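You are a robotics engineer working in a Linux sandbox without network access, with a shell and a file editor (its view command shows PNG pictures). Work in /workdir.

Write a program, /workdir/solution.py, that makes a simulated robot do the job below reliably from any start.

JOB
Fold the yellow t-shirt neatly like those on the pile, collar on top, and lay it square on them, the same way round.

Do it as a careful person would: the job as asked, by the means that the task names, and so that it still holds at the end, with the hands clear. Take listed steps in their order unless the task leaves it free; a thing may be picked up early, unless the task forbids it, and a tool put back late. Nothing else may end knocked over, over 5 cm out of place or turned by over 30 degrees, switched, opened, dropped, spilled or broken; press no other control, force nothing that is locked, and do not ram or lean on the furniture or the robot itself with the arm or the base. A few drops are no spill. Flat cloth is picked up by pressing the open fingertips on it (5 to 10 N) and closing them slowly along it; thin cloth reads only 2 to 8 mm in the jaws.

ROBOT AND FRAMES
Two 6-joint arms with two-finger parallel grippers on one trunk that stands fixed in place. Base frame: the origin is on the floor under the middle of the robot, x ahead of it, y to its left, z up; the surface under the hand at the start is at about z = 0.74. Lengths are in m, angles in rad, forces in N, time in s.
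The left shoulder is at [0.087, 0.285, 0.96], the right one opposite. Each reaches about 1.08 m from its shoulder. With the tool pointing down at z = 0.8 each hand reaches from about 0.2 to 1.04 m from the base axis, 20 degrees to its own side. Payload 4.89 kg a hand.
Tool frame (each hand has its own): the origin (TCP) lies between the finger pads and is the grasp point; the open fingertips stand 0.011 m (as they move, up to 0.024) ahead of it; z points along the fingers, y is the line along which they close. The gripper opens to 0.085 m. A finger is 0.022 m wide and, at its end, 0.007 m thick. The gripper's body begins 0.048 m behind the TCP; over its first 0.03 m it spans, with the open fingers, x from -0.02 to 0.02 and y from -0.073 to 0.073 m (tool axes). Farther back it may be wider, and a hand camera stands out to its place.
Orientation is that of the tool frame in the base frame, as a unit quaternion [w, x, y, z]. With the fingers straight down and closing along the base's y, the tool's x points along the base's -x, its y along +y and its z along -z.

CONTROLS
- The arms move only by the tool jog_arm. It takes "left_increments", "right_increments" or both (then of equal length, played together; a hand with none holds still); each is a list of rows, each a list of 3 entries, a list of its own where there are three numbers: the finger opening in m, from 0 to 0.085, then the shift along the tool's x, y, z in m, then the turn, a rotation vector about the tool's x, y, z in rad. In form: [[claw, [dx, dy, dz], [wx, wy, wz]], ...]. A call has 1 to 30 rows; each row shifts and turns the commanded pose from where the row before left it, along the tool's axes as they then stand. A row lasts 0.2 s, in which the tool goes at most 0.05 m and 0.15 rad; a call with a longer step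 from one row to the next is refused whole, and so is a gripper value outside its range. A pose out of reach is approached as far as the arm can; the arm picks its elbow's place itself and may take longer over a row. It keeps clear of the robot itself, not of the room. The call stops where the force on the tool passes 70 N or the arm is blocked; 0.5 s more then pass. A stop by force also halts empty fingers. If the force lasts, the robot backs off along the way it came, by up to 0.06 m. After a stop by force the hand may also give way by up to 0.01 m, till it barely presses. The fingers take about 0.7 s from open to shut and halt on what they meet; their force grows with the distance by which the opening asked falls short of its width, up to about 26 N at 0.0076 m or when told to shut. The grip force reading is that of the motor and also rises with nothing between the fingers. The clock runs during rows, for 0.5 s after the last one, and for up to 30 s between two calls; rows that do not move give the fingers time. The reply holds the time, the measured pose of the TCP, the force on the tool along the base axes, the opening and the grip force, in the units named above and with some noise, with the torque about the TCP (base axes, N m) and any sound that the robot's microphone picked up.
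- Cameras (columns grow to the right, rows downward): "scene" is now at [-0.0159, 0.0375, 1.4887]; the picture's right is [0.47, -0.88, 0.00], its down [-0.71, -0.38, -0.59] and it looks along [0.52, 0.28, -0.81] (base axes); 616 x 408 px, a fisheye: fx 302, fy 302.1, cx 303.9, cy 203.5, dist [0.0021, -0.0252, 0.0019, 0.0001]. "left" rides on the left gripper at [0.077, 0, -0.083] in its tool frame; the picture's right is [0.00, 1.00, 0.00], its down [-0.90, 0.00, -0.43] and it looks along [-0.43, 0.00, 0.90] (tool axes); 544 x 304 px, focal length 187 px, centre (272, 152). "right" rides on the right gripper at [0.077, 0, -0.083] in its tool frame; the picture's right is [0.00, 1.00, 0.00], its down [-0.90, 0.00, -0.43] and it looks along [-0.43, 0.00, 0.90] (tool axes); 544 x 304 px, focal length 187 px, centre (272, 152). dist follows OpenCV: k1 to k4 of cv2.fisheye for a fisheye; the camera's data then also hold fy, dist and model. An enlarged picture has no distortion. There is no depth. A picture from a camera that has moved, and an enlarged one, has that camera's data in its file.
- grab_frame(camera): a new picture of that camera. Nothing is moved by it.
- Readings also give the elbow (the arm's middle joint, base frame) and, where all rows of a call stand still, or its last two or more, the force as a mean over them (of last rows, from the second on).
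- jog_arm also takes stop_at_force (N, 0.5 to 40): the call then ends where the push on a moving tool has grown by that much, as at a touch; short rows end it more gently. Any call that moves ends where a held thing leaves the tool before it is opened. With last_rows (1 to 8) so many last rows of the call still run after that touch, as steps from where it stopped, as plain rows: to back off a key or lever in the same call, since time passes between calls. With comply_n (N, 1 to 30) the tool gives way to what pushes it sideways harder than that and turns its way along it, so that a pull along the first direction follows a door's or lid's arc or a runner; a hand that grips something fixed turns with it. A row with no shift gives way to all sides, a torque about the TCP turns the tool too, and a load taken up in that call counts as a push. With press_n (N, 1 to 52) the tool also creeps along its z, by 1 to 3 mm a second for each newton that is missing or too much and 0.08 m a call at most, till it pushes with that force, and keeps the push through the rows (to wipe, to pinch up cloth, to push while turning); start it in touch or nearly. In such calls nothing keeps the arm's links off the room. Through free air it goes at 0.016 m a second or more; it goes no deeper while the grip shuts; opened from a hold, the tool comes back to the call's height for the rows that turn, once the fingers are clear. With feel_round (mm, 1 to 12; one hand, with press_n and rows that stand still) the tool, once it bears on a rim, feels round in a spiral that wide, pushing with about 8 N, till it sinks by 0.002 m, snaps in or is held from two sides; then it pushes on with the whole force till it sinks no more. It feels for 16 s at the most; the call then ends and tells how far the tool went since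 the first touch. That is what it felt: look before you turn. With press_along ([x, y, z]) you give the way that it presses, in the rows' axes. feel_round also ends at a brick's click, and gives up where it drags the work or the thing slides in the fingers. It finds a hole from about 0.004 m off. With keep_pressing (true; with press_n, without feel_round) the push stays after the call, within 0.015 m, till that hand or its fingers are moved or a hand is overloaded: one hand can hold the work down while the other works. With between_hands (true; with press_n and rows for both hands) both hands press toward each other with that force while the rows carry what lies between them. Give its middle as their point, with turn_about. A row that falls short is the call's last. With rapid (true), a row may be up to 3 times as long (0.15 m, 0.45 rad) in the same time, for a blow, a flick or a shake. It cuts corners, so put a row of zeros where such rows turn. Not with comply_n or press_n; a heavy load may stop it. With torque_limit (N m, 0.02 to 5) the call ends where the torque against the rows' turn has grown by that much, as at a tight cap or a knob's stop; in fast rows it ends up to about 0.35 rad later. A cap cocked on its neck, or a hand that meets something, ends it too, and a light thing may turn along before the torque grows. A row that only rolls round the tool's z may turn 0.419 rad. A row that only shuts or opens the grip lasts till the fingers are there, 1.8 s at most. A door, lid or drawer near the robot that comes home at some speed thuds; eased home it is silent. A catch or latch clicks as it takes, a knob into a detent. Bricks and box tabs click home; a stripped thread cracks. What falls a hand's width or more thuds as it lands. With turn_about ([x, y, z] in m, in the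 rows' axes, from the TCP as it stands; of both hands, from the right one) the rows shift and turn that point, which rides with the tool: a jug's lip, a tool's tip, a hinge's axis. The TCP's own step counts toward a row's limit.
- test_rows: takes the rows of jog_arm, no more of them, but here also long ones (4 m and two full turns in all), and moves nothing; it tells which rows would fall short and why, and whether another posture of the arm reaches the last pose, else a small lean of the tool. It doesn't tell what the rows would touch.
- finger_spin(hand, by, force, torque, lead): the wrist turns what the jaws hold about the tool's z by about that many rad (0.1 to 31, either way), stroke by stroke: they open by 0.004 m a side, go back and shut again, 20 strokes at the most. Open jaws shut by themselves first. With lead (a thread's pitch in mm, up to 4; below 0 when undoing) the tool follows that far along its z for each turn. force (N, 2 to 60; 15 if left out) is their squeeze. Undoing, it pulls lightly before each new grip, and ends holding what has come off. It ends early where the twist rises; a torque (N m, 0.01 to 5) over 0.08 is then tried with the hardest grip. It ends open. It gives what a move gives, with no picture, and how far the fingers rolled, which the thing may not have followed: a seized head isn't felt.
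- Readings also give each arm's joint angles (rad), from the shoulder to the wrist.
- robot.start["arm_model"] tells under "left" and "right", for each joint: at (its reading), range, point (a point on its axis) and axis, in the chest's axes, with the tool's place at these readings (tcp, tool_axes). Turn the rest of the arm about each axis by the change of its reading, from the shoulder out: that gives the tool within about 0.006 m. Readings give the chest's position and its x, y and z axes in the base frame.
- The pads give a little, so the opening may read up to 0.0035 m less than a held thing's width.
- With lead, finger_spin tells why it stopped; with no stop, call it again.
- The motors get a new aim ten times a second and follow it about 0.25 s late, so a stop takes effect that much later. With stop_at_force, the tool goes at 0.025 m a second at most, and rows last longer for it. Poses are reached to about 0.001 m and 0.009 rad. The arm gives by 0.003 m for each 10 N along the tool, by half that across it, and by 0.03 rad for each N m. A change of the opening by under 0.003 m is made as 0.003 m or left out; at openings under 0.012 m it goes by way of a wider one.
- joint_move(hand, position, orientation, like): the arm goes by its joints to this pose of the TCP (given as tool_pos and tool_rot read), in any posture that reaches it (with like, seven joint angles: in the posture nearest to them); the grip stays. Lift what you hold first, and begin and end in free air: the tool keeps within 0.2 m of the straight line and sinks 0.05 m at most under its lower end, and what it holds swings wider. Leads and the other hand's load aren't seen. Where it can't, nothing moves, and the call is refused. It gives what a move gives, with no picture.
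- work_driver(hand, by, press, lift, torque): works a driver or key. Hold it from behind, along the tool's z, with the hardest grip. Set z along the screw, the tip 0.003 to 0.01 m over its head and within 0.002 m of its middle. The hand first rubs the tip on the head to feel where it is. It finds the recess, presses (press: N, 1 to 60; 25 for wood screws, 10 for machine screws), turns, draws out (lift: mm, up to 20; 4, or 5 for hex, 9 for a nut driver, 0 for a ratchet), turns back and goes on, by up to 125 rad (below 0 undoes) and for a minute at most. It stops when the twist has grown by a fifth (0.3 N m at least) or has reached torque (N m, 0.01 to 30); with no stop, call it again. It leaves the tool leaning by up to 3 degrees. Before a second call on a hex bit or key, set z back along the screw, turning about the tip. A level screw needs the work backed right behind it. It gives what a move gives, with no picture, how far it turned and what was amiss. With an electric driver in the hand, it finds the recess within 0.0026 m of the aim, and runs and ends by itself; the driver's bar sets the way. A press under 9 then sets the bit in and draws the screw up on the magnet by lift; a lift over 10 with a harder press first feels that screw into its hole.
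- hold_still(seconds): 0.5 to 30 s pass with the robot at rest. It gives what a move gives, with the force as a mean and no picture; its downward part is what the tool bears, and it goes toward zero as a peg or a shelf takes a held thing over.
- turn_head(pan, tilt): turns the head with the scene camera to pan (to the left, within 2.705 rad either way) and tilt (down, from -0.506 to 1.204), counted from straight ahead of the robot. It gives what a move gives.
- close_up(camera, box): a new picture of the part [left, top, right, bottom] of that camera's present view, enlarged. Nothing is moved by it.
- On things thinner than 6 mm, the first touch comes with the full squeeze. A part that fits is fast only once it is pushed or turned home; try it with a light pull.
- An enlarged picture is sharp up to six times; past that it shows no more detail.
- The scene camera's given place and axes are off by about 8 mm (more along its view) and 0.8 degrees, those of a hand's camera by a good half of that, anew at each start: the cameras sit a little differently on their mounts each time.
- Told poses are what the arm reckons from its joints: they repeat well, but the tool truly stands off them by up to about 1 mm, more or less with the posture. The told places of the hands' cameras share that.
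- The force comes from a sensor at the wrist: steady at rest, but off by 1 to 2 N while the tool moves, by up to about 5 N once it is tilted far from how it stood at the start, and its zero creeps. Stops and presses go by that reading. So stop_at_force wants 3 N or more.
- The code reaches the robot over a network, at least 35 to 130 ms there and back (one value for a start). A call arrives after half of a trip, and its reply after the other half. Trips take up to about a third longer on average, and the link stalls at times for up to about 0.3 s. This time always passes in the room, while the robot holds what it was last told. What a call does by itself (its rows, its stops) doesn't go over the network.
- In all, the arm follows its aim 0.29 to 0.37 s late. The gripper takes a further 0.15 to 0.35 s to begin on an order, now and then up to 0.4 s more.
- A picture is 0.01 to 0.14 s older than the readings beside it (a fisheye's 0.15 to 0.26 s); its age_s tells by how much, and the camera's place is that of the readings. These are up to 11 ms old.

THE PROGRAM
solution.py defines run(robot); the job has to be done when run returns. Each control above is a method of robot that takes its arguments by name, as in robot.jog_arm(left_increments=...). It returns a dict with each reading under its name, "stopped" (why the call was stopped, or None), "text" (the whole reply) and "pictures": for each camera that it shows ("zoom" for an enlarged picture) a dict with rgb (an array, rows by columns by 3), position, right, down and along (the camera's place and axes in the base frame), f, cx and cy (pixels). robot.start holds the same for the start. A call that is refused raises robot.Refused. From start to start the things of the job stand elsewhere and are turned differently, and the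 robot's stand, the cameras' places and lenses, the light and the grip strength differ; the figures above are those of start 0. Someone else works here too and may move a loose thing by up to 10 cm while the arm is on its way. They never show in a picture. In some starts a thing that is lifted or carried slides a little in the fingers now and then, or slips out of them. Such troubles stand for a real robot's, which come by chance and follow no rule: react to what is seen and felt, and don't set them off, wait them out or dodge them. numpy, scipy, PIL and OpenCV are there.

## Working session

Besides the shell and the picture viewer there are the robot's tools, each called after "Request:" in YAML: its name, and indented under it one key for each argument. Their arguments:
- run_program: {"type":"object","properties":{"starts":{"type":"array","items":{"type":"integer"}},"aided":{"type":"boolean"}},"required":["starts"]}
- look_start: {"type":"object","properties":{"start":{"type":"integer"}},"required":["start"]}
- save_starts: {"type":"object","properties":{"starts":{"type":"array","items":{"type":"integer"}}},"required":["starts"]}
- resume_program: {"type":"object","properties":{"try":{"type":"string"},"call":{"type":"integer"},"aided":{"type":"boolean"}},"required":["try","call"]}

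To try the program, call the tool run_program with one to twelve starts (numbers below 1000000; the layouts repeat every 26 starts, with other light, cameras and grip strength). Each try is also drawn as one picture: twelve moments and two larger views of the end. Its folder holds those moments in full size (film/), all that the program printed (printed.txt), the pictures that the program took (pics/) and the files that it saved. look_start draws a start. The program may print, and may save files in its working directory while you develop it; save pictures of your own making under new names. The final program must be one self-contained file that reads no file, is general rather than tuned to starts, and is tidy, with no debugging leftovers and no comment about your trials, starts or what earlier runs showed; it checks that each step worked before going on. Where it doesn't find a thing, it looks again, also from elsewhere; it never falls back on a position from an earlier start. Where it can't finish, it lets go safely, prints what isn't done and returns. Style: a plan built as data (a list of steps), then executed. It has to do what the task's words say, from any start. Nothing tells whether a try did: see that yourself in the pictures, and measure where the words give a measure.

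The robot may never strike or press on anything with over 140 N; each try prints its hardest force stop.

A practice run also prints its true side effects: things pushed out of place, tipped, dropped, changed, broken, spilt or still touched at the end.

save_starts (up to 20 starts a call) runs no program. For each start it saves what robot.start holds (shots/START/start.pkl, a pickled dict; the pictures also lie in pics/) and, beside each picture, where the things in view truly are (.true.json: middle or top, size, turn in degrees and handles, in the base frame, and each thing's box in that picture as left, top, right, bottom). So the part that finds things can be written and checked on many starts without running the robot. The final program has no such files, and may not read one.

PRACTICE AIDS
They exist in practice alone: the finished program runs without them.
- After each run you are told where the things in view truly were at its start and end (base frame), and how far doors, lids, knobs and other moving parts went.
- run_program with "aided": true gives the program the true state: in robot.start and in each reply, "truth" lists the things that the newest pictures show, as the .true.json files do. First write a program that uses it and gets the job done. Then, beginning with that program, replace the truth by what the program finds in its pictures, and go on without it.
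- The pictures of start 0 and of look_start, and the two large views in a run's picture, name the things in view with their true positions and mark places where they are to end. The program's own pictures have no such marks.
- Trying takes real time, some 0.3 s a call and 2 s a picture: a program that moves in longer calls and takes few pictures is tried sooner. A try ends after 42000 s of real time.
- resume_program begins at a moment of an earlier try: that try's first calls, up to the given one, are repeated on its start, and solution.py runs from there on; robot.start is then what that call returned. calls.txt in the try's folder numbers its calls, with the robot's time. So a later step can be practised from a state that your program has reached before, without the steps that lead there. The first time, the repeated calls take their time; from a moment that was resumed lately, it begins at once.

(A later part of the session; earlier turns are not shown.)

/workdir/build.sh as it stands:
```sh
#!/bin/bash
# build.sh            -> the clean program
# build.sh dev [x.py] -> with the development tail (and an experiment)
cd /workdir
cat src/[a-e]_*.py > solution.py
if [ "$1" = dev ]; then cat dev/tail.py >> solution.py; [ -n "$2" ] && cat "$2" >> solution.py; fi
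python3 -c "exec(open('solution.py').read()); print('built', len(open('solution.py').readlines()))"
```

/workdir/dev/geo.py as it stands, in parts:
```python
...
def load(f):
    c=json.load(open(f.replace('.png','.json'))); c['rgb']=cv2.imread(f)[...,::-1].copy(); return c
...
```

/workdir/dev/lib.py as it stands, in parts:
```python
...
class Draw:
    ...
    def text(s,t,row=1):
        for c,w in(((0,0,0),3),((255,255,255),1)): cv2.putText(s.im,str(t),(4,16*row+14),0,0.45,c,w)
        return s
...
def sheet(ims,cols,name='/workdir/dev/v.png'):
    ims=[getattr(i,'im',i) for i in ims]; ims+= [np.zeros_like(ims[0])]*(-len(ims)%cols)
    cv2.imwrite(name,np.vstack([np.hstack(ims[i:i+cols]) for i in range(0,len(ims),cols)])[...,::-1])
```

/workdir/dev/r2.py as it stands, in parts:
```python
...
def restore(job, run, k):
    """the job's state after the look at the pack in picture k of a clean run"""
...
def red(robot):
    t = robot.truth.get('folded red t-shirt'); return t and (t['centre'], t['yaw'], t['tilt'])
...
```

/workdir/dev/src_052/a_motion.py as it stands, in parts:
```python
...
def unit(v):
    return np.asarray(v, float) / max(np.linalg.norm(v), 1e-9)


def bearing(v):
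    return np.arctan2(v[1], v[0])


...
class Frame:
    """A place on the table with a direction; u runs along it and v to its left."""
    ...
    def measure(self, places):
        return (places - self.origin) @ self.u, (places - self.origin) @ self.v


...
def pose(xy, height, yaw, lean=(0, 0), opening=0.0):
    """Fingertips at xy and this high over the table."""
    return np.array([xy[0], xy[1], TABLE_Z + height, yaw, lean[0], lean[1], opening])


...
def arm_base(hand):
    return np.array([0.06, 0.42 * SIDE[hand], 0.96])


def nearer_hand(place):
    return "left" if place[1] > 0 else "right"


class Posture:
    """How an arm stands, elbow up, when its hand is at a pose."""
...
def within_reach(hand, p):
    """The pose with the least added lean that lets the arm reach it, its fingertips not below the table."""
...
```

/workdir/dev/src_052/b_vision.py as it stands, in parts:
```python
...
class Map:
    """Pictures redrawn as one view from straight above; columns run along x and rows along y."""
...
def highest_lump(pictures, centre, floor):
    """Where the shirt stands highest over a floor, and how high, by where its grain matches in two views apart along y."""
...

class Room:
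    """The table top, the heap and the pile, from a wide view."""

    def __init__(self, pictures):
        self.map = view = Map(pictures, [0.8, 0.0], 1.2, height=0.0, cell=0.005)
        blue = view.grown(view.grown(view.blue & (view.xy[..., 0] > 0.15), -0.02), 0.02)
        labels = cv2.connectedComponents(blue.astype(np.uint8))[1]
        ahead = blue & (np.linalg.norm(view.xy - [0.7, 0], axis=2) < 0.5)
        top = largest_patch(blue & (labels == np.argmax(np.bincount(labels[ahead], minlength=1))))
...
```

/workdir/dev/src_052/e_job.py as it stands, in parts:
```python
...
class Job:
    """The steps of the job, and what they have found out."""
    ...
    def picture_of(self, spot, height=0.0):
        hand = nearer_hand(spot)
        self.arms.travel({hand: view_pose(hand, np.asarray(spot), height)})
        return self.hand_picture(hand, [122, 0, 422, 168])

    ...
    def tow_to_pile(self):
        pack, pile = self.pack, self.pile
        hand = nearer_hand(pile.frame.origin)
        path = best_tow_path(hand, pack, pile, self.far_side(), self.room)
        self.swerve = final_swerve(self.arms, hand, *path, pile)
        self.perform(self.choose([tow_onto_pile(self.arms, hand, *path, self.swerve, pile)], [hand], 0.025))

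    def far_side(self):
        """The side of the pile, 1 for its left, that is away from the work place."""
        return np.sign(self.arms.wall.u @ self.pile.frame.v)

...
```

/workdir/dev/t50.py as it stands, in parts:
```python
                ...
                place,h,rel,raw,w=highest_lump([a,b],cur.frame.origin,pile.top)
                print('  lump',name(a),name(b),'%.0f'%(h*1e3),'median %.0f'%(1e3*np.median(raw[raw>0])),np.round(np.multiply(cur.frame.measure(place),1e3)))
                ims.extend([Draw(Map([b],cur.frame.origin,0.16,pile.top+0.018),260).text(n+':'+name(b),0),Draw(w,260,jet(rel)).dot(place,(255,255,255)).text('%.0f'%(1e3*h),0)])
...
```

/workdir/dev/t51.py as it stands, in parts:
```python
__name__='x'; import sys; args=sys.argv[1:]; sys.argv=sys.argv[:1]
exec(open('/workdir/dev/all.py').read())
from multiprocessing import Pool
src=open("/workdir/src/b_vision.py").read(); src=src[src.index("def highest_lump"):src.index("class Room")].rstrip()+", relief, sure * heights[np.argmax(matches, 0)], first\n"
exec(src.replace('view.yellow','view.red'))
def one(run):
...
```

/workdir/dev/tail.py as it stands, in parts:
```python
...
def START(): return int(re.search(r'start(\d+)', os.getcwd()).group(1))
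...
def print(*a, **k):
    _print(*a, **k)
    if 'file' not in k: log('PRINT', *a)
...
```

```bash
cd /workdir && cat src/a_motion.py; sed -n '/^class Pack/,$p' src/c_shirt.py | head -60
```

```text
"""Fold the yellow t-shirt and lay it on the pile.

The shirt is drawn out of its heap till it lies flat and face down. Both sides are folded over its back and the
collar end down over the hem. One hand then takes it by a corner of that fold, tows it onto the pile and pats it
smooth. Each step of PLAN is checked by the hands' cameras, and done again from where it went wrong.
"""
import itertools
from collections import namedtuple

import cv2
import numpy as np
from scipy.ndimage import (gaussian_filter, gaussian_filter1d, map_coordinates, maximum_filter, maximum_filter1d,
                           median_filter)
from scipy.spatial.transform import Rotation

TABLE_Z = 0.74
UP = np.array([0.0, 0.0, 1.0])
SIDE = {"left": 1, "right": -1}


class Trouble(Exception):
    """A step did not work."""


class Missed(Trouble):
    """The fingers got no hold, so the shirt has not been moved by them."""


def unit(v):
    return np.asarray(v, float) / max(np.linalg.norm(v), 1e-9)


def bearing(v):
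    return np.arctan2(v[1], v[0])


def along(angle):
    return np.array([np.cos(angle), np.sin(angle)])


def left_of(v):
    return np.array([-v[1], v[0]])


def wrap(angle):
    return (angle + np.pi) % (2 * np.pi) - np.pi


class Frame:
    """A place on the table with a direction; u runs along it and v to its left."""

    def __init__(self, origin, direction):
        self.origin, self.u = np.asarray(origin, float), unit(direction)
        self.v = left_of(self.u)

    def place(self, u, v=0.0):
        return self.origin + np.multiply.outer(u, self.u) + np.multiply.outer(v, self.v)

    def measure(self, places):
        return (places - self.origin) @ self.u, (places - self.origin) @ self.v


# ---------------------------------------------------------------- the arms
# A pose is [x, y, z, yaw, lean x, lean y, opening]: the place of the fingertips, the turn
# about the vertical, and the horizontal vector (rad) toward which the fingers lean.

FINGERTIP = 0.024
UPPER_ARM, FOREARM, WRIST_OFFSET, WRIST_LINK, HAND_LENGTH = 0.425, 0.392, 0.134, 0.1, 0.266
STRETCH, FOLD = 0.805, 0.17
ROLL_LIMIT = 2.95
FINGERS_DOWN = np.diag([-1.0, 1.0, -1.0])


def pose(xy, height, yaw, lean=(0, 0), opening=0.0):
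    """Fingertips at xy and this high over the table."""
    return np.array([xy[0], xy[1], TABLE_Z + height, yaw, lean[0], lean[1], opening])


def jaw_yaw(closing):
    """The yaw at which the fingers close along this direction."""
    return bearing(closing) - np.pi / 2


def swing(lean):
    return Rotation.from_rotvec([lean[1], -lean[0], 0]).as_matrix()


def tool_axes(p):
    c, s = np.cos(p[3]), np.sin(p[3])
    return swing(p[4:6]) @ np.array([[c, -s, 0], [s, c, 0], [0, 0, 1]]) @ FINGERS_DOWN


def arm_base(hand):
    return np.array([0.06, 0.42 * SIDE[hand], 0.96])


def nearer_hand(place):
    return "left" if place[1] > 0 else "right"


class Posture:
    """How an arm stands, elbow up, when its hand is at a pose."""

    def __init__(self, hand, p):
        self.hand, self.p, self.axes = hand, p, tool_axes(p)
        fingers = self.axes[:, 2]
        self.wrist = p[:3] - HAND_LENGTH * fingers
        d = self.wrist - arm_base(hand)
        out = np.sqrt(max(d[0] ** 2 + d[1] ** 2 - WRIST_OFFSET ** 2, 1e-6))
        self.heading = bearing(d) + SIDE[hand] * np.arctan2(WRIST_OFFSET, out)
        self.ahead = np.append(along(self.heading), 0)
        self.across = np.append(left_of(self.ahead), 0)
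        self.link = unit(np.cross(fingers, self.across))
        self.span = np.array([out, d[2]]) - WRIST_LINK * np.array([self.link @ self.ahead, self.link[2]])
        self.stretch = np.hypot(*self.span)
        self.strain = max(0, self.stretch - STRETCH, FOLD - self.stretch)
        back = -self.axes[:, 0]
        roll = np.arctan2(np.cross(back, self.link) @ fingers, self.link @ back)
        self.roll = p[3] - self.heading + wrap(roll - p[3] + self.heading)

    def spheres(self):
        """The arm as rows of centre and radius; the last two rows are the fingers."""
        inward = -SIDE[self.hand] * self.across
        d = np.clip(self.stretch, 0.05, UPPER_ARM + FOREARM - 1e-4)
        rise = bearing(self.span) + np.arccos((UPPER_ARM ** 2 + d ** 2 - FOREARM ** 2) / (2 * UPPER_ARM * d))
        base = arm_base(self.hand)
        elbow = base + UPPER_ARM * (np.cos(rise) * self.ahead + np.sin(rise) * UP)
        knuckle = self.wrist - WRIST_LINK * self.link
        x, y, z = self.axes.T
        tip, half = self.p[:3], 0.036 + 0.2 * self.p[6]
        links = [(base + 0.138 * inward, elbow + 0.138 * inward, 0.085, 8),
                 (elbow + 0.02 * inward, elbow + 0.15 * inward, 0.08, 4),
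                 (elbow, knuckle - 0.127 * inward, 0.04, 10),
                 (knuckle - 0.147 * inward, knuckle, 0.042, 5),
                 (knuckle, self.wrist + 0.01 * self.link, 0.042, 4),
                 (self.wrist - 0.02 * z, tip - 0.125 * z, 0.042, 6),
                 (tip - 0.12 * z + 0.06 * x, tip - 0.115 * z + 0.085 * x, 0.03, 2),
                 (tip - 0.14 * z - 0.04 * x, tip - 0.12 * z - 0.04 * x, 0.02, 2),
                 (tip - 0.08 * z - half * y, tip - 0.08 * z + half * y, 0.02, 4),
                 (tip - 0.02 * z - self.p[6] / 2 * y, tip - 0.02 * z + self.p[6] / 2 * y, 0.013, 2)]
        return np.vstack([np.column_stack([np.linspace(a, b, n), np.full(n, r)]) for a, b, r, n in links])


def within_reach(hand, p):
    """The pose with the least added lean that lets the arm reach it, its fingertips not below the table."""
    outward = unit(p[:2] - arm_base(hand)[:2]) * (-1 if Posture(hand, p).stretch < FOLD else 1)
    best, least = p, np.inf
    for extra in np.arange(0, 1.25, 0.04):
        q = p.copy()
        q[4:6] += extra * outward
        strain = Posture(hand, q).strain
        if strain < least:
            best, least = q, strain
        if strain == 0:
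            break
    best[2] = max(best[2], TABLE_Z + abs(tool_axes(best)[2, :2]) @ [0.008, 0.014])
    return best


def drawn_in(hand, p):
    """The pose itself, or where it lies beyond the outstretched arm, the farthest one on the way to it."""
    beyond = max(0, Posture(hand, p).stretch - STRETCH - 0.005)
    return p - np.r_[beyond * unit(p[:2] - arm_base(hand)[:2]), np.zeros(5)]


def first_shut(track):
    return next(index for index, p in enumerate(track) if p[6] == 0)


def reached(hand, track):
    """The track brought within reach, and turned so that both fingertips touch alike where the hand must lean to pinch."""
    grip, turn = track[first_shut(track)], 0.0
    lean = within_reach(hand, grip)[4:6]
    if np.linalg.norm(lean - grip[4:6]) > 0.05 and np.linalg.norm(grip[4:6]) < 0.5:
        askew, allowed = wrap(2 * (bearing(lean) - grip[3])) / 2, np.arcsin(min(0.1 / np.linalg.norm(lean), 1))
        turn = askew - np.clip(askew, -allowed, allowed)
    return np.array([within_reach(hand, p + np.eye(7)[3] * turn) for p in track])


def gap_between(a, b):
    return (np.linalg.norm(a[:, None, :3] - b[None, :, :3], axis=2) - a[:, None, 3] - b[None, :, 3]).min()


def fill_in(start, tracks, step):
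    """Poses at even, short steps through the tracks (hand: poses), the hands keeping time."""
    rows = {hand: [start[hand]] for hand in tracks}
    for targets in zip(*tracks.values()):
        count = 1
        for hand, q in zip(tracks, targets):
            p = rows[hand][-1]
            turn = Rotation.from_matrix(tool_axes(p).T @ tool_axes(q)).magnitude()
            turn = max(turn, abs(q[3] - p[3]))
            count = max(count, (np.linalg.norm(q[:3] - p[:3]) + FINGERTIP * turn) / step, turn / 0.125)
        for hand, q in zip(tracks, targets):
            between = np.linspace(rows[hand][-1], q, int(np.ceil(count)) + 1)[1:]
            between[:, 6] = q[6]
            rows[hand].extend(between)
    return {hand: poses[1:] for hand, poses in rows.items()}


class Arms:
    """Moves the hands through poses, clear of each other and of the room."""

    def __init__(self, robot):
        self.robot = robot
        self.wall = None  # a frame that points into it
        self.at = {}
        self.take_readings(robot.start)
        for hand in SIDE:
            self.at[hand][6] = min(self.width[hand], 0.085) if self.width[hand] > 0.015 else 0.0

    def take_readings(self, reply):
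        self.reply = reply
        self.width = {hand: reply[hand + "_grip_width"] for hand in SIDE}
        for hand in SIDE:
            w, x, y, z = reply[hand + "_tool_rot"]
            axes = Rotation.from_quat([x, y, z, w]).as_matrix()
            lean = unit(axes[:2, 2]) * np.arccos(np.clip(-axes[2, 2], -1, 1))
            yaw = bearing(-(swing(lean).T @ axes)[:, 0])
            opening = self.at[hand][6] if hand in self.at else 0.0
            p = np.r_[reply[hand + "_tool_pos"] + FINGERTIP * axes[:, 2], yaw, lean, opening]
            p[3] -= 2 * np.pi * np.round(Posture(hand, p).roll / (2 * np.pi))
            self.at[hand] = p

    def move(self, tracks, step=0.045):
        """Play the tracks (hand: poses); raise Trouble where the robot stops short."""
        tracks = {hand: [within_reach(hand, p) for p in poses] for hand, poses in tracks.items()}
        rows = {hand: [drawn_in(hand, p) for p in poses] for hand, poses in fill_in(self.at, tracks, step).items()}
        steps = {hand: self.increments(self.at[hand], poses) for hand, poses in rows.items()}
        for first in range(0, len(next(iter(rows.values()))), 30):
            part = {hand: poses[first:first + 30] for hand, poses in rows.items()}
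            reply = self.robot.jog_arm(**{hand + "_increments": steps[hand][first:first + 30] for hand in part})
            for hand, poses in part.items():
                self.at[hand][6] = poses[-1][6]
            self.take_readings(reply)
            if reply["stopped"]:
                raise Trouble(f"the move was stopped: {reply['stopped']}")
            for hand, poses in part.items():
                idle = poses[-1][6] > 0 and poses[-1][2] > TABLE_Z + 0.1
                if np.linalg.norm(self.at[hand][:3] - poses[-1][:3]) > (0.06 if idle else 0.015):
                    raise Trouble(f"the {hand} hand fell short")
                if abs(reply[hand + "_wrist_force"][2]) > 3:
                    self.at[hand] = poses[-1].copy()  # in touch the arm gives, but its aim stays

    def feel_down(self, hand, p):
        """Lower a hand toward a pose till it touches something; tell where it then stands."""
        start = self.at[hand]
        rows = self.increments(start, fill_in(self.at, {hand: [p]}, 0.02)[hand])
        self.take_readings(self.robot.jog_arm(**{hand + "_increments": rows}, stop_at_force=5))
        return self.at[hand]

    @staticmethod
    def increments(start, poses):
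        rows = []
        for p, q in zip([start] + poses, poses):
            a, b = tool_axes(p), tool_axes(q)
            shift = a.T @ (q[:3] - FINGERTIP * b[:, 2] - p[:3] + FINGERTIP * a[:, 2])
            rows.append([float(q[6]), shift.tolist(), Rotation.from_matrix(a.T @ b).as_rotvec().tolist()])
        return rows

    def fault(self, poses):
        """How far (m, roughly) these poses of both hands are from being safe and reachable."""
        postures = [Posture(hand, p) for hand, p in poses.items()]
        bodies = [posture.spheres() for posture in postures]
        total = max(0, 0.03 - gap_between(*bodies))
        for posture, body in zip(postures, bodies):
            total += posture.strain + 0.1 * max(0, abs(posture.roll) - ROLL_LIMIT)
            total += self.intrusion(body)
        return total

    def intrusion(self, body, margin=0.0):
        """How far an arm's spheres sink into the table, or come nearer to the wall than the margin."""
        depth = max(0, TABLE_Z + 0.003 - (body[:-2, 2] - body[:-2, 3]).min())
        if self.wall is not None:
            depth += max(0, (self.wall.measure(body[12:, :2])[0] + body[12:, 3]).max() + margin)
        return depth

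    def rest_pose(self, hand):
        return pose([0.36, 0.31 * SIDE[hand]], 0.26, 0.0, opening=self.at[hand][6])

    def assign(self, tracks, hands=None):
        """Choose for each track the hand and the way round that suit it best."""
        choices = []
        for chosen in [hands] if hands else itertools.permutations(SIDE, len(tracks)):
            variants = []
            for hand, track in zip(chosen, tracks):
                poses = reached(hand, track)
                rolls = [Posture(hand, p).roll for p in poses]
                turns = (max(rolls) + min(rolls)) / 2 / np.pi
                variants.append([poses - np.eye(7)[3] * np.pi * k for k in (np.floor(turns), np.floor(turns) + 1)])
            for option in itertools.product(*variants):
                option = dict(zip(chosen, option))
                resting = {hand: self.rest_pose(hand) for hand in SIDE}
                fault = max(self.fault({**resting, **dict(zip(option, poses))}) for poses in zip(*option.values()))
                effort = sum(np.linalg.norm(poses[:, 4:6], axis=1).mean()
                             + 0.1 * abs(Posture(hand, poses[0]).roll)
                             + np.linalg.norm(poses[:, :2] - arm_base(hand)[:2], axis=1).mean()
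                             for hand, poses in option.items())
                choices.append((100 * fault + effort, fault, option))
        _, fault, option = min(choices, key=lambda choice: choice[0])
        return option, fault

    def travel(self, goals, staying=()):
        """Go through free air to the goals; a hand without one goes to rest, unless it is staying."""
        rest = {hand: self.rest_pose(hand) for hand in SIDE if hand not in staying}
        goals = {hand: within_reach(hand, p) for hand, p in {**rest, **goals}.items()}
        singly = [[{hand: goals[hand]} for hand in order] for order in itertools.permutations(goals)]
        routes = [[goals]] + singly
        routes += [[{hand: rest[hand]}] + route for hand in rest for route in routes]
        routes += [[{hand: rest[hand]} for hand in order] + route
                   for order in itertools.permutations(rest) for route in [[goals]] + singly]
        best, least = None, np.inf
        for route in routes:
            now, fault = dict(self.at), 0
            for leg in route:
                rows = fill_in(now, {hand: [p] for hand, p in leg.items()}, 0.045)
                for poses in zip(*rows.values()):
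                    now.update(zip(rows, poses))
                    fault = max(fault, self.fault(now))
            if fault < least - 0.002:
                best, least = route, fault
            if least < 0.004:
                break
        if least > 0.025:
            raise Trouble("no clear way for the arms")
        for leg in best:
            leg = {hand: [p] for hand, p in leg.items() if np.abs(p - self.at[hand]).max() > 0.012}
            if leg:
                self.move(leg)
class Pack:
    """The folded shirt as a rectangle; its frame lies in its middle and points away from its print, to its collar."""

    def __init__(self, shirt):
        view, hull = shirt.view, cv2.convexHull(shirt.outline.astype(np.float32))[:, 0]
        if not shirt.disc.any():
            raise Trouble("the front of the shirt is not on top")
        printed = view.xy[view.grown(largest_patch(shirt.mask, convex=True) & ~view.yellow, -0.007)].mean(0)
        centre, _, angle = cv2.minAreaRect(hull)
        frame = Frame(centre, max(along(np.radians(angle + np.arange(0, 360, 90))).T, key=lambda way: way @ (centre - printed)))
        for _ in range(2):
            u = frame.measure(hull)[0]
            fold, collar = u.min(), u.max()
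            stations = np.linspace(fold + 0.03, collar - 0.045, 15)
            (slope, left), (other_slope, right) = (shirt.side_edge(frame, side, stations) for side in (1, -1))
            frame = Frame(frame.place((fold + collar) / 2, (left + right) / 2), frame.u + (slope + other_slope) / 2 * frame.v)
        self.frame, self.length, self.width = frame, collar - fold, left - right
        u, v = frame.measure(hull)
        self.sticking_out = abs(v).max() - self.width / 2
        self.fill = cv2.contourArea(hull) / (np.ptp(u) * np.ptp(v))
        disc, self.off_centre = frame.measure(np.median(view.xy[shirt.disc], 0))
        self.beyond_collar = self.length / 2 - disc - DISC_DEPTH
        seen = shirt.collar(frame.place(self.length / 2))
        if seen and seen.odds > 2:
            self.off_centre = frame.measure(seen.frame.origin)[1]

    def flaw(self, pile):
        """The worst departure from a shirt of the pile; up to 1 is neat."""
        return max(*abs([self.length, self.width] - pile.size) / 0.023, self.sticking_out / 0.015, (1 - self.fill) / 0.19,
                   abs(self.off_centre) / 0.024, abs(self.beyond_collar) / 0.033)

    def misfit(self, pile):
        """How far its edges are, at the worst, from those of the pile."""
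        signs = np.array([[1, 1], [1, -1], [-1, -1], [-1, 1]])
        corners = self.frame.place(*(signs * [self.length / 2, self.width / 2]).T)
        return abs(np.transpose(pile.frame.measure(corners)) - signs * pile.size / 2).max()


class Pile:
    """The folded shirt on top of the pile; its frame points from its middle to its collar."""

    def __init__(self, pictures, near, top=None):
        self.top = top or self.height_by_parallax(pictures, near)
        view = Map(pictures[-1:], near, 0.3, self.top - 0.008)
        mask = self.patch(view, near)
        if view.area(mask) < 0.025 or (mask & view.grown(~view.seen, 0.005)).any():
            raise Trouble("the pile is not in full view")
        centre, sides, angle = cv2.minAreaRect(view.outline(mask).astype(np.float32))
        self.width, self.length = sorted(sides)
        self.size = [self.length, self.width] + 2 * ROUNDING
        axis = along(np.radians(angle + 90 * (sides[1] > sides[0])))
        seams = view.seams(mask)

        def likeness(way):
            return max(neckline(view, seams, Frame(centre + (self.length / 2 - setback) * way, way), half_width,
                                np.arange(0.03, 0.07, 0.003)) for setback in (0, 0.008) for half_width in (0.04, 0.045, 0.05))

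        self.frame = Frame(centre, max((axis, -axis), key=likeness))

    def distances(self, places):
```

```bash
cd /workdir && cat dev/tail.py; echo ------; cat dev/r2b.py; ls runs/052_start346/pics | tail -40; ls runs/051_start322 runs/051_start322/pics; cat runs/051_start322/printed.txt | head -40; sed -n 1,12p dev/lib.py
```

```text
# ================================================================ development only
import glob, json, os, pickle, re, sys, time, traceback
np.set_printoptions(precision=3, suppress=True, linewidth=200)
exec(open('/workdir/dev/draw.py').read())
T0 = time.time()
def log(*a):
    with open('log.txt', 'a') as f: print(f'[{time.time()-T0:5.0f}]', *a, file=f)
def START(): return int(re.search(r'start(\d+)', os.getcwd()).group(1))
_print = print
def print(*a, **k):
    _print(*a, **k)
    if 'file' not in k: log('PRINT', *a)
class Spy:
    def __init__(s, r): s.r = r; s.start = r.start; s.Refused = r.Refused; s.tee = None; s.truth = {}; s.n = 0; s.see(r.start)
    def see(s, rep):
        for t in rep.get('truth') or []:
            s.truth[t['name']] = t
            if 'yellow' in t['name']: s.tee = t
    def __getattr__(s, n):
        f = getattr(s.r, n)
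        def g(**k):
            rep = f(**k); s.see(rep); s.n += 1
            if n in ('jog_arm', 'hold_still'):
                log(f"  #{s.n} t={rep.get('time_s')}", *[f"{h[0]}:{np.array(rep.get(h+'_tool_pos'))} F{rep.get(h+'_wrist_force')} w{rep.get(h+'_grip_width')}" for h in SIDE], rep['stopped'] or '')
            return rep
        return g
NS = [0]; NOW = ['']
def save(name, im):
    NS[0] += 1; cv2.imwrite(f'v{NS[0]:02d}_{name}.png', np.ascontiguousarray(getattr(im, 'im', im)[..., ::-1]))
def shot(robot, name, P, half=0.22, cam='scene'):
    p = robot.grab_frame(camera=cam)['pictures'][cam]; u = project(p, np.array(P)); H, W = p['rgb'].shape[:2]
    k = half*p['f']/np.linalg.norm(np.array(P)-p['position'])
    box = [max(0, u[0]-k), max(0, u[1]-k), min(W, u[0]+k), min(H, u[1]+k)]
    if box[2]-box[0] < 10 or box[3]-box[1] < 10: save(name, p['rgb']); return p
    z = robot.close_up(camera=cam, box=[int(b) for b in box])['pictures']['zoom']; save(name, z['rgb']); return z
def wrap_method(cls, name, after=None, before=None):
    f = getattr(cls, name)
    def g(self, *a, **k):
        if before: before(self, *a, **k)
        r = f(self, *a, **k)
        if after:
            try: after(self, r, *a, **k)
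            except Exception: log(traceback.format_exc())
        return r
    setattr(cls, name, g)
def after_look(job, shirt, *a, **k):
    with open(f'look{NS[0]+1:02d}_{NOW[0]}.pkl', 'wb') as f:
        pickle.dump(dict(pictures=shirt.view.pictures, middle=shirt.middle, args=a, tee=job.robot.tee, frame=job.frame and (job.frame.origin, job.frame.u), length=job.length,
                         pile=job.pile and (job.pile.frame.origin, job.pile.frame.u, job.pile.length, job.pile.width, job.pile.top), work=job.work and (job.work.origin, job.work.u), n=job.robot.n), f)
    v = Map(shirt.view.pictures, shirt.middle, 0.32, shirt.view.height); d = Draw(v, 560).grid().text(f'call {job.robot.n}')
    if job.robot.tee:
        for j, p in enumerate(job.robot.tee['own_corners']): d.dot(p, r=1, t=j)
        d.dot(job.robot.tee['neck'], (0, 0, 255), 2)
    save(NOW[0], d); log('LOOK', NS[0], 'call', job.robot.n, 'area', round(shirt.area, 3), job.robot.tee)
def after_pile(job, *a):
    p = job.pile; v = Map(p.pictures[-1:], p.frame.origin, 0.2, p.top - 0.008)
    d = Draw(v, 560).grid().line(p.frame.place(np.array([1, 1, -1, -1])*p.length/2, np.array([1, -1, -1, 1])*p.width/2), (0, 0, 0), True).line([p.frame.origin, p.frame.place(0.04)], (0, 0, 0))
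    with open(f'pile{NS[0]+1:02d}.pkl', 'wb') as f: pickle.dump(dict(pictures=p.pictures, near=job.room.pile, work=job.work and (job.work.origin, job.work.u), shirt=job.room.shirt, truth=job.robot.truth), f)
    save('pile', d); log('PILE', p.frame.origin, p.frame.u, round(p.length, 3), round(p.width, 3), round(p.top, 3), {k: t for k, t in job.robot.truth.items() if 'yellow' not in k})
def show(x):
    return {k: (round(float(v), 3) if np.isscalar(v) else {s: np.round(q, 3).tolist() for s, q in v.items()} if isinstance(v, dict) else (v.origin, v.u) if isinstance(v, Frame) else '') for k, v in vars(x).items() if k not in ('shirt', 'ends')}
wrap_method(Pile, '__init__', lambda s, r, pictures, *a: setattr(s, 'pictures', pictures))
wrap_method(Job, 'see_shirt', lambda job, r, *a: r and after_look(job, r, *a))
wrap_method(Job, 'lay', lambda job, r, *a: log('LAID', r and (r.origin, r.u)), lambda job, g, o, *a: log('LAY', sys._getframe(2).f_code.co_name, g, o))
wrap_method(Job, 'take_hold', before=lambda job, o: log('PERFORM', o and {h: p[1] for h, p in o.items()}))
wrap_method(Spread, '__init__', lambda s, r, *a: log('SPREAD', show(s), 'flaw', round(s.flaw(), 2)))
wrap_method(Pack, '__init__', lambda s, r, *a: log('PACK', show(s)))
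wrap_method(Pack, 'misfit', lambda s, r, p: print('Offset', np.array([*p.frame.measure(s.frame.origin), s.frame.u @ p.frame.v, s.length, s.width, s.flaw(p), r])))
wrap_method(Shirt, 'collar', lambda s, r, *a: log('COLLAR', r and show(r)))
def traced(step):
    def action(job, *a):
        NOW[0] = step.action.__name__; log('STEP', step.purpose, 'call', job.robot.n)
        r = step.action(job, *a)
        if step.action.__name__ in ('measure_pile', 'check_pile'): after_pile(job)
        return r
    return step._replace(action=action)
PLAN = [traced(s) for s in PLAN]
_run = run
def main(robot): _run(robot)
def run(robot):
    try: main(Spy(robot))
    except Exception:
        log(traceback.format_exc()); print('EXC', traceback.format_exc().splitlines()[-1])

wrap_method(Job, 'free_collar', before=lambda job, c: log('LAY lay_by_peel'))
_lump = highest_lump; ROBOT = []
def highest_lump(pictures, centre, floor):
    r = _lump(pictures, centre, floor); NS[0] += 1; tee = ROBOT[0].tee if ROBOT else None
    with open(f'pair_{NS[0]:02d}.pkl', 'wb') as f: pickle.dump(dict(pictures=pictures, spot=centre, h=floor, tee=tee), f)
    print('lump', NS[0], 'floor %.3f' % floor, r[0], '%.0f' % (1e3 * r[1]), tee and (tee['top_z'], tee['centre'])); return r
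wrap_method(Job, '__init__', lambda job, r, robot: ROBOT.append(robot))
------
def attempt(f, *a):
    try: f(*a)
    except Trouble as t: print(t)
def main(robot):
    job = Job(robot); restore(job, '048', 356)
    job.tow_to_pile()
    for f in (job.smooth_fold, job.check_stack, job.pat_down, job.clear_hands): attempt(f)
072_zoom.json
072_zoom.png
075_zoom.json
075_zoom.png
085_zoom.json
085_zoom.png
087_zoom.json
087_zoom.png
090_zoom.json
090_zoom.png
095_zoom.json
095_zoom.png
097_zoom.json
097_zoom.png
099_zoom.json
099_zoom.png
106_zoom.json
106_zoom.png
108_zoom.json
108_zoom.png
110_zoom.json
110_zoom.png
117_zoom.json
117_zoom.png
119_zoom.json
119_zoom.png
121_zoom.json
121_zoom.png
132_zoom.json
132_zoom.png
134_zoom.json
134_zoom.png
137_zoom.json
137_zoom.png
143_zoom.json
143_zoom.png
145_zoom.json
145_zoom.png
146_zoom.json
146_zoom.png
runs/051_start322:
calls.txt
film
film.png
log.txt
look01_.pkl
look04_.pkl
pair_02.pkl
pair_03.pkl
pics
printed.txt
solution.py
v01_.png
v04_.png

runs/051_start322/pics:
359_zoom.json
359_zoom.png
361_zoom.json
361_zoom.png
370_zoom.json
370_zoom.png
372_zoom.json
372_zoom.png
375_zoom.json
375_zoom.png
381_zoom.json
381_zoom.png
383_zoom.json
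383_zoom.png
384_zoom.json
384_zoom.png
Offset [-0.005  0.004 -0.017  0.222  0.181  0.729  0.012]
lump 2 floor 0.038 [ 1.106 -0.576] 47 (0.828, [1.128, -0.59, 0.797])
lump 3 floor 0.038 [ 1.126 -0.624] 42 (0.822, [1.127, -0.59, 0.796])
Offset [-0.006  0.004 -0.02   0.224  0.181  0.574  0.012]
"""offline helpers: src/ plus loading and drawing"""
import sys,glob,json,os
sys.path.insert(0,'/workdir/dev')
for _f in sorted(glob.glob('/workdir/src/[a-y]_*.py')): exec(compile(open(_f).read(),_f,'exec'))
from geo import load
np.set_printoptions(precision=3,suppress=True,linewidth=170)
class Draw:
    def __init__(s,view,size=500,rgb=None):
        s.v=view; s.n=size; a=(view.rgb if rgb is None else rgb).clip(0,255).astype(np.uint8)
        s.k=size/len(a); s.im=np.ascontiguousarray(cv2.resize(a.transpose(1,0,2)[::-1,::-1],(size,size),interpolation=cv2.INTER_CUBIC))
    def px(s,p):
        q=((np.asarray(p)[...,:2]-s.v.corner)/s.v.cell+0.5)*s.k
```

```bash
cd /workdir && for r in 048_start314 042_start288 048_start357 052_start346; do echo $r $(wc -l < runs/$r/calls.txt); done; python3 dev/all.py 048 314 357 322; python3 dev/all.py 042 288 294 305; tail -32 runs/048_start314/calls.txt | tr '\n' ';'; ls runs/048_start314/pics | grep png | tail -8;  diff <(sed -n '/def fold_top(self/,/def check_pack/p' dev/solution_048.py) <(sed -n '/def fold_top(self/,/def check_pack/p' dev/solution_052.py)
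```

```text
048_start314 152
042_start288 126
048_start357 126
052_start346 119
314 L2 174 | L222 W176 so6 f0.92 oc+3 bc-6 flaw 0.40 | L227 W183 so2 f0.94 oc+10 bc-5 flaw 0.41 u-4 v+2 a-0.9 mis6
322 L10 113 | L220 W181 so5 f0.94 oc+13 bc-33 flaw 1.00
322 L10 208 | L228 W183 so5 f0.89 oc-12 bc-12 flaw 0.56 | L223 W189 so3 f0.92 oc-17 bc-16 flaw 0.71 u-18 v-8 a-9.1 mis36
322 L10 356 | L216 W192 so5 f0.90 oc+9 bc-7 flaw 0.50 | L221 W180 so2 f0.93 oc-16 bc+4 flaw 0.65 u+1 v-1 a-0.5 mis5
357 L19 141 | L220 W178 so4 f0.93 oc+13 bc-12 flaw 0.53 | L222 W180 so4 f0.95 oc-4 bc-11 flaw 0.32 u+8 v-9 a+0.3 mis11
288 L2 143 | L213 W178 so4 f0.95 oc+4 bc+12 flaw 0.65 | L220 W189 so3 f0.95 oc-4 bc+14 flaw 0.43 u-7 v+1 a-2.2 mis14
294 L8 141 | L219 W182 so2 f0.92 oc+1 bc+24 flaw 0.72 | L219 W186 so4 f0.92 oc-15 bc+24 flaw 0.74 u+6 v-12 a-2.0 mis17
305 L19 114 | L209 W178 so2 f0.95 oc+5 bc+23 flaw 0.74 | L220 W179 so2 f0.94 oc-12 bc+32 flaw 0.96 u+7 v-2 a+2.1 mis13
121 278.9 s jog_arm;122 283.5 s jog_arm;123 283.7 s close_up;124 286.6 s jog_arm;125 286.7 s close_up;126 289.6 s jog_arm;127 289.8 s close_up;128 296.8 s jog_arm;129 301.4 s jog_arm;130 304.4 s jog_arm;131 304.5 s close_up;132 306.5 s jog_arm;133 306.6 s close_up;134 311.1 s jog_arm;135 311.3 s close_up;136 315.3 s jog_arm;137 320.3 s jog_arm;138 324.3 s jog_arm;139 324.5 s close_up;140 328.2 s jog_arm;141 328.3 s close_up;142 334.2 s jog_arm;143 334.4 s close_up;144 338.8 s jog_arm;145 345.6 s jog_arm;146 352.4 s jog_arm;147 356.4 s jog_arm;148 358.2 s jog_arm;149 359.6 s jog_arm;150 361.7 s jog_arm;151 361.9 s close_up;152 365.9 s jog_arm;158_zoom.png
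163_zoom.png
165_zoom.png
167_zoom.png
172_zoom.png
174_zoom.png
176_zoom.png
185_zoom.png
4c4
<         aside = 0.007 * self.far_side()  # towing will shift the top layer the other way
---
>         aside = 0.003 * self.far_side()  # towing will shift the top layer the other way
```

```bash
cd /workdir && cat > dev/t52.py <<'EOF'
exec(open('/workdir/dev/lib.py').read())
import pickle
LAY=pickle.load(open('dev/layouts.pkl','rb'))
for L in (2,8,10,19):
    c,u=LAY[L][:2]; fr=Frame(c,u); near=np.sign(fr.v@(arm_base('right')[:2]-c))
    print('L',L,c,np.degrees(bearing(u)),near)
    for v in (0.075,0.06,0.04,0.02,0,-0.02):
        row=[]
        for uu in (-0.09,-0.06,-0.03,0,0.03,0.06,0.09):
            place=fr.place(uu,near*v); ahead=unit(place-arm_base('right')[:2])
            q=within_reach('right',pose(place,0.055,bearing(ahead),(0,0),0.02)); row.append('%.2f%s'%(np.linalg.norm(q[4:6]),'!' if Posture('right',q).strain>0.002 else ' '))
        print('  v%+.3f'%v,*row)
EOF
python3 dev/t52.py
```

```text
L 2 [ 1.138 -0.65 ] 46.0 1.0
  v+0.075 0.36  0.40  0.48  0.56  0.68  0.80  1.08!
  v+0.060 0.40  0.48  0.56  0.64  0.76  1.00  1.08!
  v+0.040 0.48  0.56  0.64  0.76  0.96  1.08! 1.08!
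  v+0.020 0.56  0.64  0.76  0.96  1.08! 1.08! 1.08!
  v+0.000 0.68  0.80  1.00  1.08! 1.08! 1.08! 1.08!
  v-0.020 0.84  1.08  1.08! 1.08! 1.08! 1.08! 1.08!
L 8 [ 1.138 -0.509] 46.0 1.0
  v+0.075 0.24  0.32  0.40  0.48  0.60  0.76  1.04 
  v+0.060 0.28  0.36  0.44  0.56  0.68  0.84  1.08!
  v+0.040 0.36  0.44  0.52  0.64  0.80  1.08! 1.08!
  v+0.020 0.44  0.52  0.60  0.76  1.00  1.08! 1.08!
  v+0.000 0.52  0.60  0.72  0.92  1.08! 1.08! 1.08!
  v-0.020 0.60  0.72  0.88  1.08! 1.08! 1.08! 1.08!
L 10 [ 1.138 -0.58 ] 46.0 1.0
  v+0.075 0.28  0.36  0.44  0.52  0.64  0.76  1.04 
  v+0.060 0.32  0.40  0.48  0.60  0.68  0.88  1.08!
  v+0.040 0.40  0.48  0.56  0.68  0.84  1.08! 1.08!
  v+0.020 0.48  0.56  0.68  0.80  1.08! 1.08! 1.08!
  v+0.000 0.56  0.68  0.80  1.08! 1.08! 1.08! 1.08!
  v-0.020 0.68  0.80  1.08  1.08! 1.08! 1.08! 1.08!
L 19 [ 1.138 -0.438] 46.0 1.0
  v+0.075 0.20  0.32  0.40  0.48  0.60  0.76  1.08!
  v+0.060 0.28  0.36  0.44  0.56  0.68  0.88  1.08!
  v+0.040 0.32  0.40  0.52  0.64  0.80  1.08! 1.08!
  v+0.020 0.40  0.48  0.60  0.72  0.96  1.08! 1.08!
  v+0.000 0.48  0.56  0.68  0.84  1.08! 1.08! 1.08!
  v-0.020 0.56  0.64  0.80  1.08! 1.08! 1.08! 1.08!
```

```bash
cd /workdir && cat > dev/r2b.py <<'EOF'
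def attempt(f, *a):
    try: return f(*a)
    except Trouble as t: print(t)
def gauge(job, tag):
    NOW[0] = tag; middle, floor = job.pile.frame.origin, job.pile.top
    aside = middle + 0.14 * unit([0, arm_base(nearer_hand(middle))[1] - middle[1]])
    place, h = highest_lump([job.picture_of(spot, floor) for spot in (aside, middle)], middle, floor)
    t = job.robot.tee; fr = Frame(*pickle.load(open('/workdir/dev/layouts.pkl', 'rb'))[START() % 26][:2])
    mm = lambda p: np.round(1e3 * np.array(fr.measure(np.array(p)[..., :2])).T).tolist()
    print(tag, 'TOP %.0f' % (1e3 * (t['top_z'] - 0.74)), 'centre', mm(t['centre']), t['centre'][2], 'neck', mm(t['neck']), t['neck'][2:], 'corners', mm(t['corners']), 'lump at', mm(place), 'red', red(job.robot))
def main(robot):
    job = Job(robot); restore(job, *{314: ('048', 174), 346: ('052', 119)}[START()])
    job.tow_to_pile(); print('swerve', job.swerve); gauge(job, 'towed')
    fr = job.pile.frame; out = -job.far_side() * fr.v
    attempt(job.smooth_fold); gauge(job, 'fold')
    for u, v in ((-0.025, 0.045), (0.035, 0.06)):
        print(attempt(job.press, fr.place(u) + v * out, 0.7, 0.014 * out)); gauge(job, 'stroke')
    for f in (job.check_stack, job.clear_hands): attempt(f)
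EOF
./build.sh dev dev/r2.py
```

```text
built 1620
```

Request:
resume_program:
  try: "048_start314"
  call: 141
  aided: true

```text
start 314: the program ran to its end; ended at 403 s after 35 calls; force stops 0; side effects: none; picture: runs/053_start314/film.png
truly, at the start (base frame, m): yellow t-shirt middle [0.696, -0.197, 0.774], its own corners (two of the hem, then the upper outer ends) [[0.702, -0.233, 0.741], [0.667, -0.185, 0.741], [0.606, -0.153, 0.741], [0.763, -0.201, 0.741]], the middle of its top edge [0.675, -0.175, 0.803], 17% lying open
truly, at the end (base frame, m): yellow t-shirt middle [1.121, -0.66, 0.796], its own corners (two of the hem, then the upper outer ends) [[1.155, -0.555, 0.794], [1.184, -0.623, 0.794], [1.116, -0.599, 0.795], [1.104, -0.642, 0.798]], the middle of its top edge [1.186, -0.57, 0.783], 26% lying open
swerve -1.53
lump 1 floor 0.042 [ 1.081 -0.728] 48 (0.828, [1.124, -0.661, 0.798])
towed TOP 88 centre [-18.0, 2.0] 0.798 neck [92.0, 17.0] [0.783] corners [[-113.0, 75.0], [-124.0, -81.0], [98.0, -75.0], [87.0, 87.0]] lump at [-96.0, -13.0] red ([1.138, -0.65, 0.771], -44.0, 0)
lump 2 floor 0.042 [ 1.07  -0.728] 44 (0.823, [1.123, -0.661, 0.797])
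fold TOP 83 centre [-18.0, 3.0] 0.797 neck [92.0, 17.0] [0.783] corners [[-113.0, 78.0], [-124.0, -80.0], [98.0, -74.0], [86.0, 88.0]] lump at [-103.0, -6.0] red ([1.138, -0.65, 0.771], -44.0, 0)
True
lump 3 floor 0.042 [ 1.07 -0.73] 42 (0.82, [1.122, -0.661, 0.796])
stroke TOP 80 centre [-19.0, 4.0] 0.796 neck [91.0, 18.0] [0.783] corners [[-114.0, 78.0], [-124.0, -78.0], [96.0, -70.0], [86.0, 89.0]] lump at [-105.0, -7.0] red ([1.138, -0.65, 0.771], -44.0, 0)
True
lump 4 floor 0.042 [ 1.072 -0.727] 42 (0.82, [1.121, -0.66, 0.796])
stroke TOP 80 centre [-19.0, 5.0] 0.796 neck [91.0, 21.0] [0.783] corners [[-114.0, 78.0], [-124.0, -78.0], [96.0, -70.0], [84.0, 95.0]] lump at [-101.0, -6.0] red ([1.138, -0.65, 0.771], -44.0, 0)
Offset [-0.01   0.007  0.031  0.228  0.176  0.607  0.016]
```

```bash
cd /workdir && ./build.sh && cmp solution.py dev/solution_052.py && echo clean; cat > dev/t53.py <<'EOF'
__name__='x'; import sys; args=sys.argv[1:]; sys.argv=sys.argv[:1]
exec(open('/workdir/dev/all.py').read())
ims=[]
src=open("/workdir/src/b_vision.py").read(); src=src[src.index("def highest_lump"):src.index("class Room")].rstrip()+", relief, sure * heights[np.argmax(matches, 0)], first\n"
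exec(src)
def jet(H): return cv2.applyColorMap((H/0.06*255).clip(0,255).astype(np.uint8),cv2.COLORMAP_JET)[...,::-1]*(H>0)[...,None]
for run in args:
  for f in sorted(glob.glob(f'runs/{run}/pair_*.pkl')):
    d=pickle.load(open(f,'rb')); place,h,rel,raw,w=highest_lump(d['pictures'],d['spot'],d['h'])
    print(f,'%.0f'%(1e3*h),'median %.0f'%(1e3*np.median(raw[raw>0])))
    ims.extend([Draw(Map(d['pictures'][-1:],d['spot'],0.16,d['h']+0.018),400).text(f[-11:-4],0),Draw(w,400,jet(rel)).dot(place,(255,255,255)).text('%.0f'%(1e3*h),0)])
sheet(ims,4)
EOF
python3 dev/t53.py 053_start314
```

```text
built 1488
clean
runs/053_start314/pair_01.pkl 48 median 28
runs/053_start314/pair_02.pkl 44 median 28
runs/053_start314/pair_03.pkl 42 median 26
runs/053_start314/pair_04.pkl 42 median 26
```

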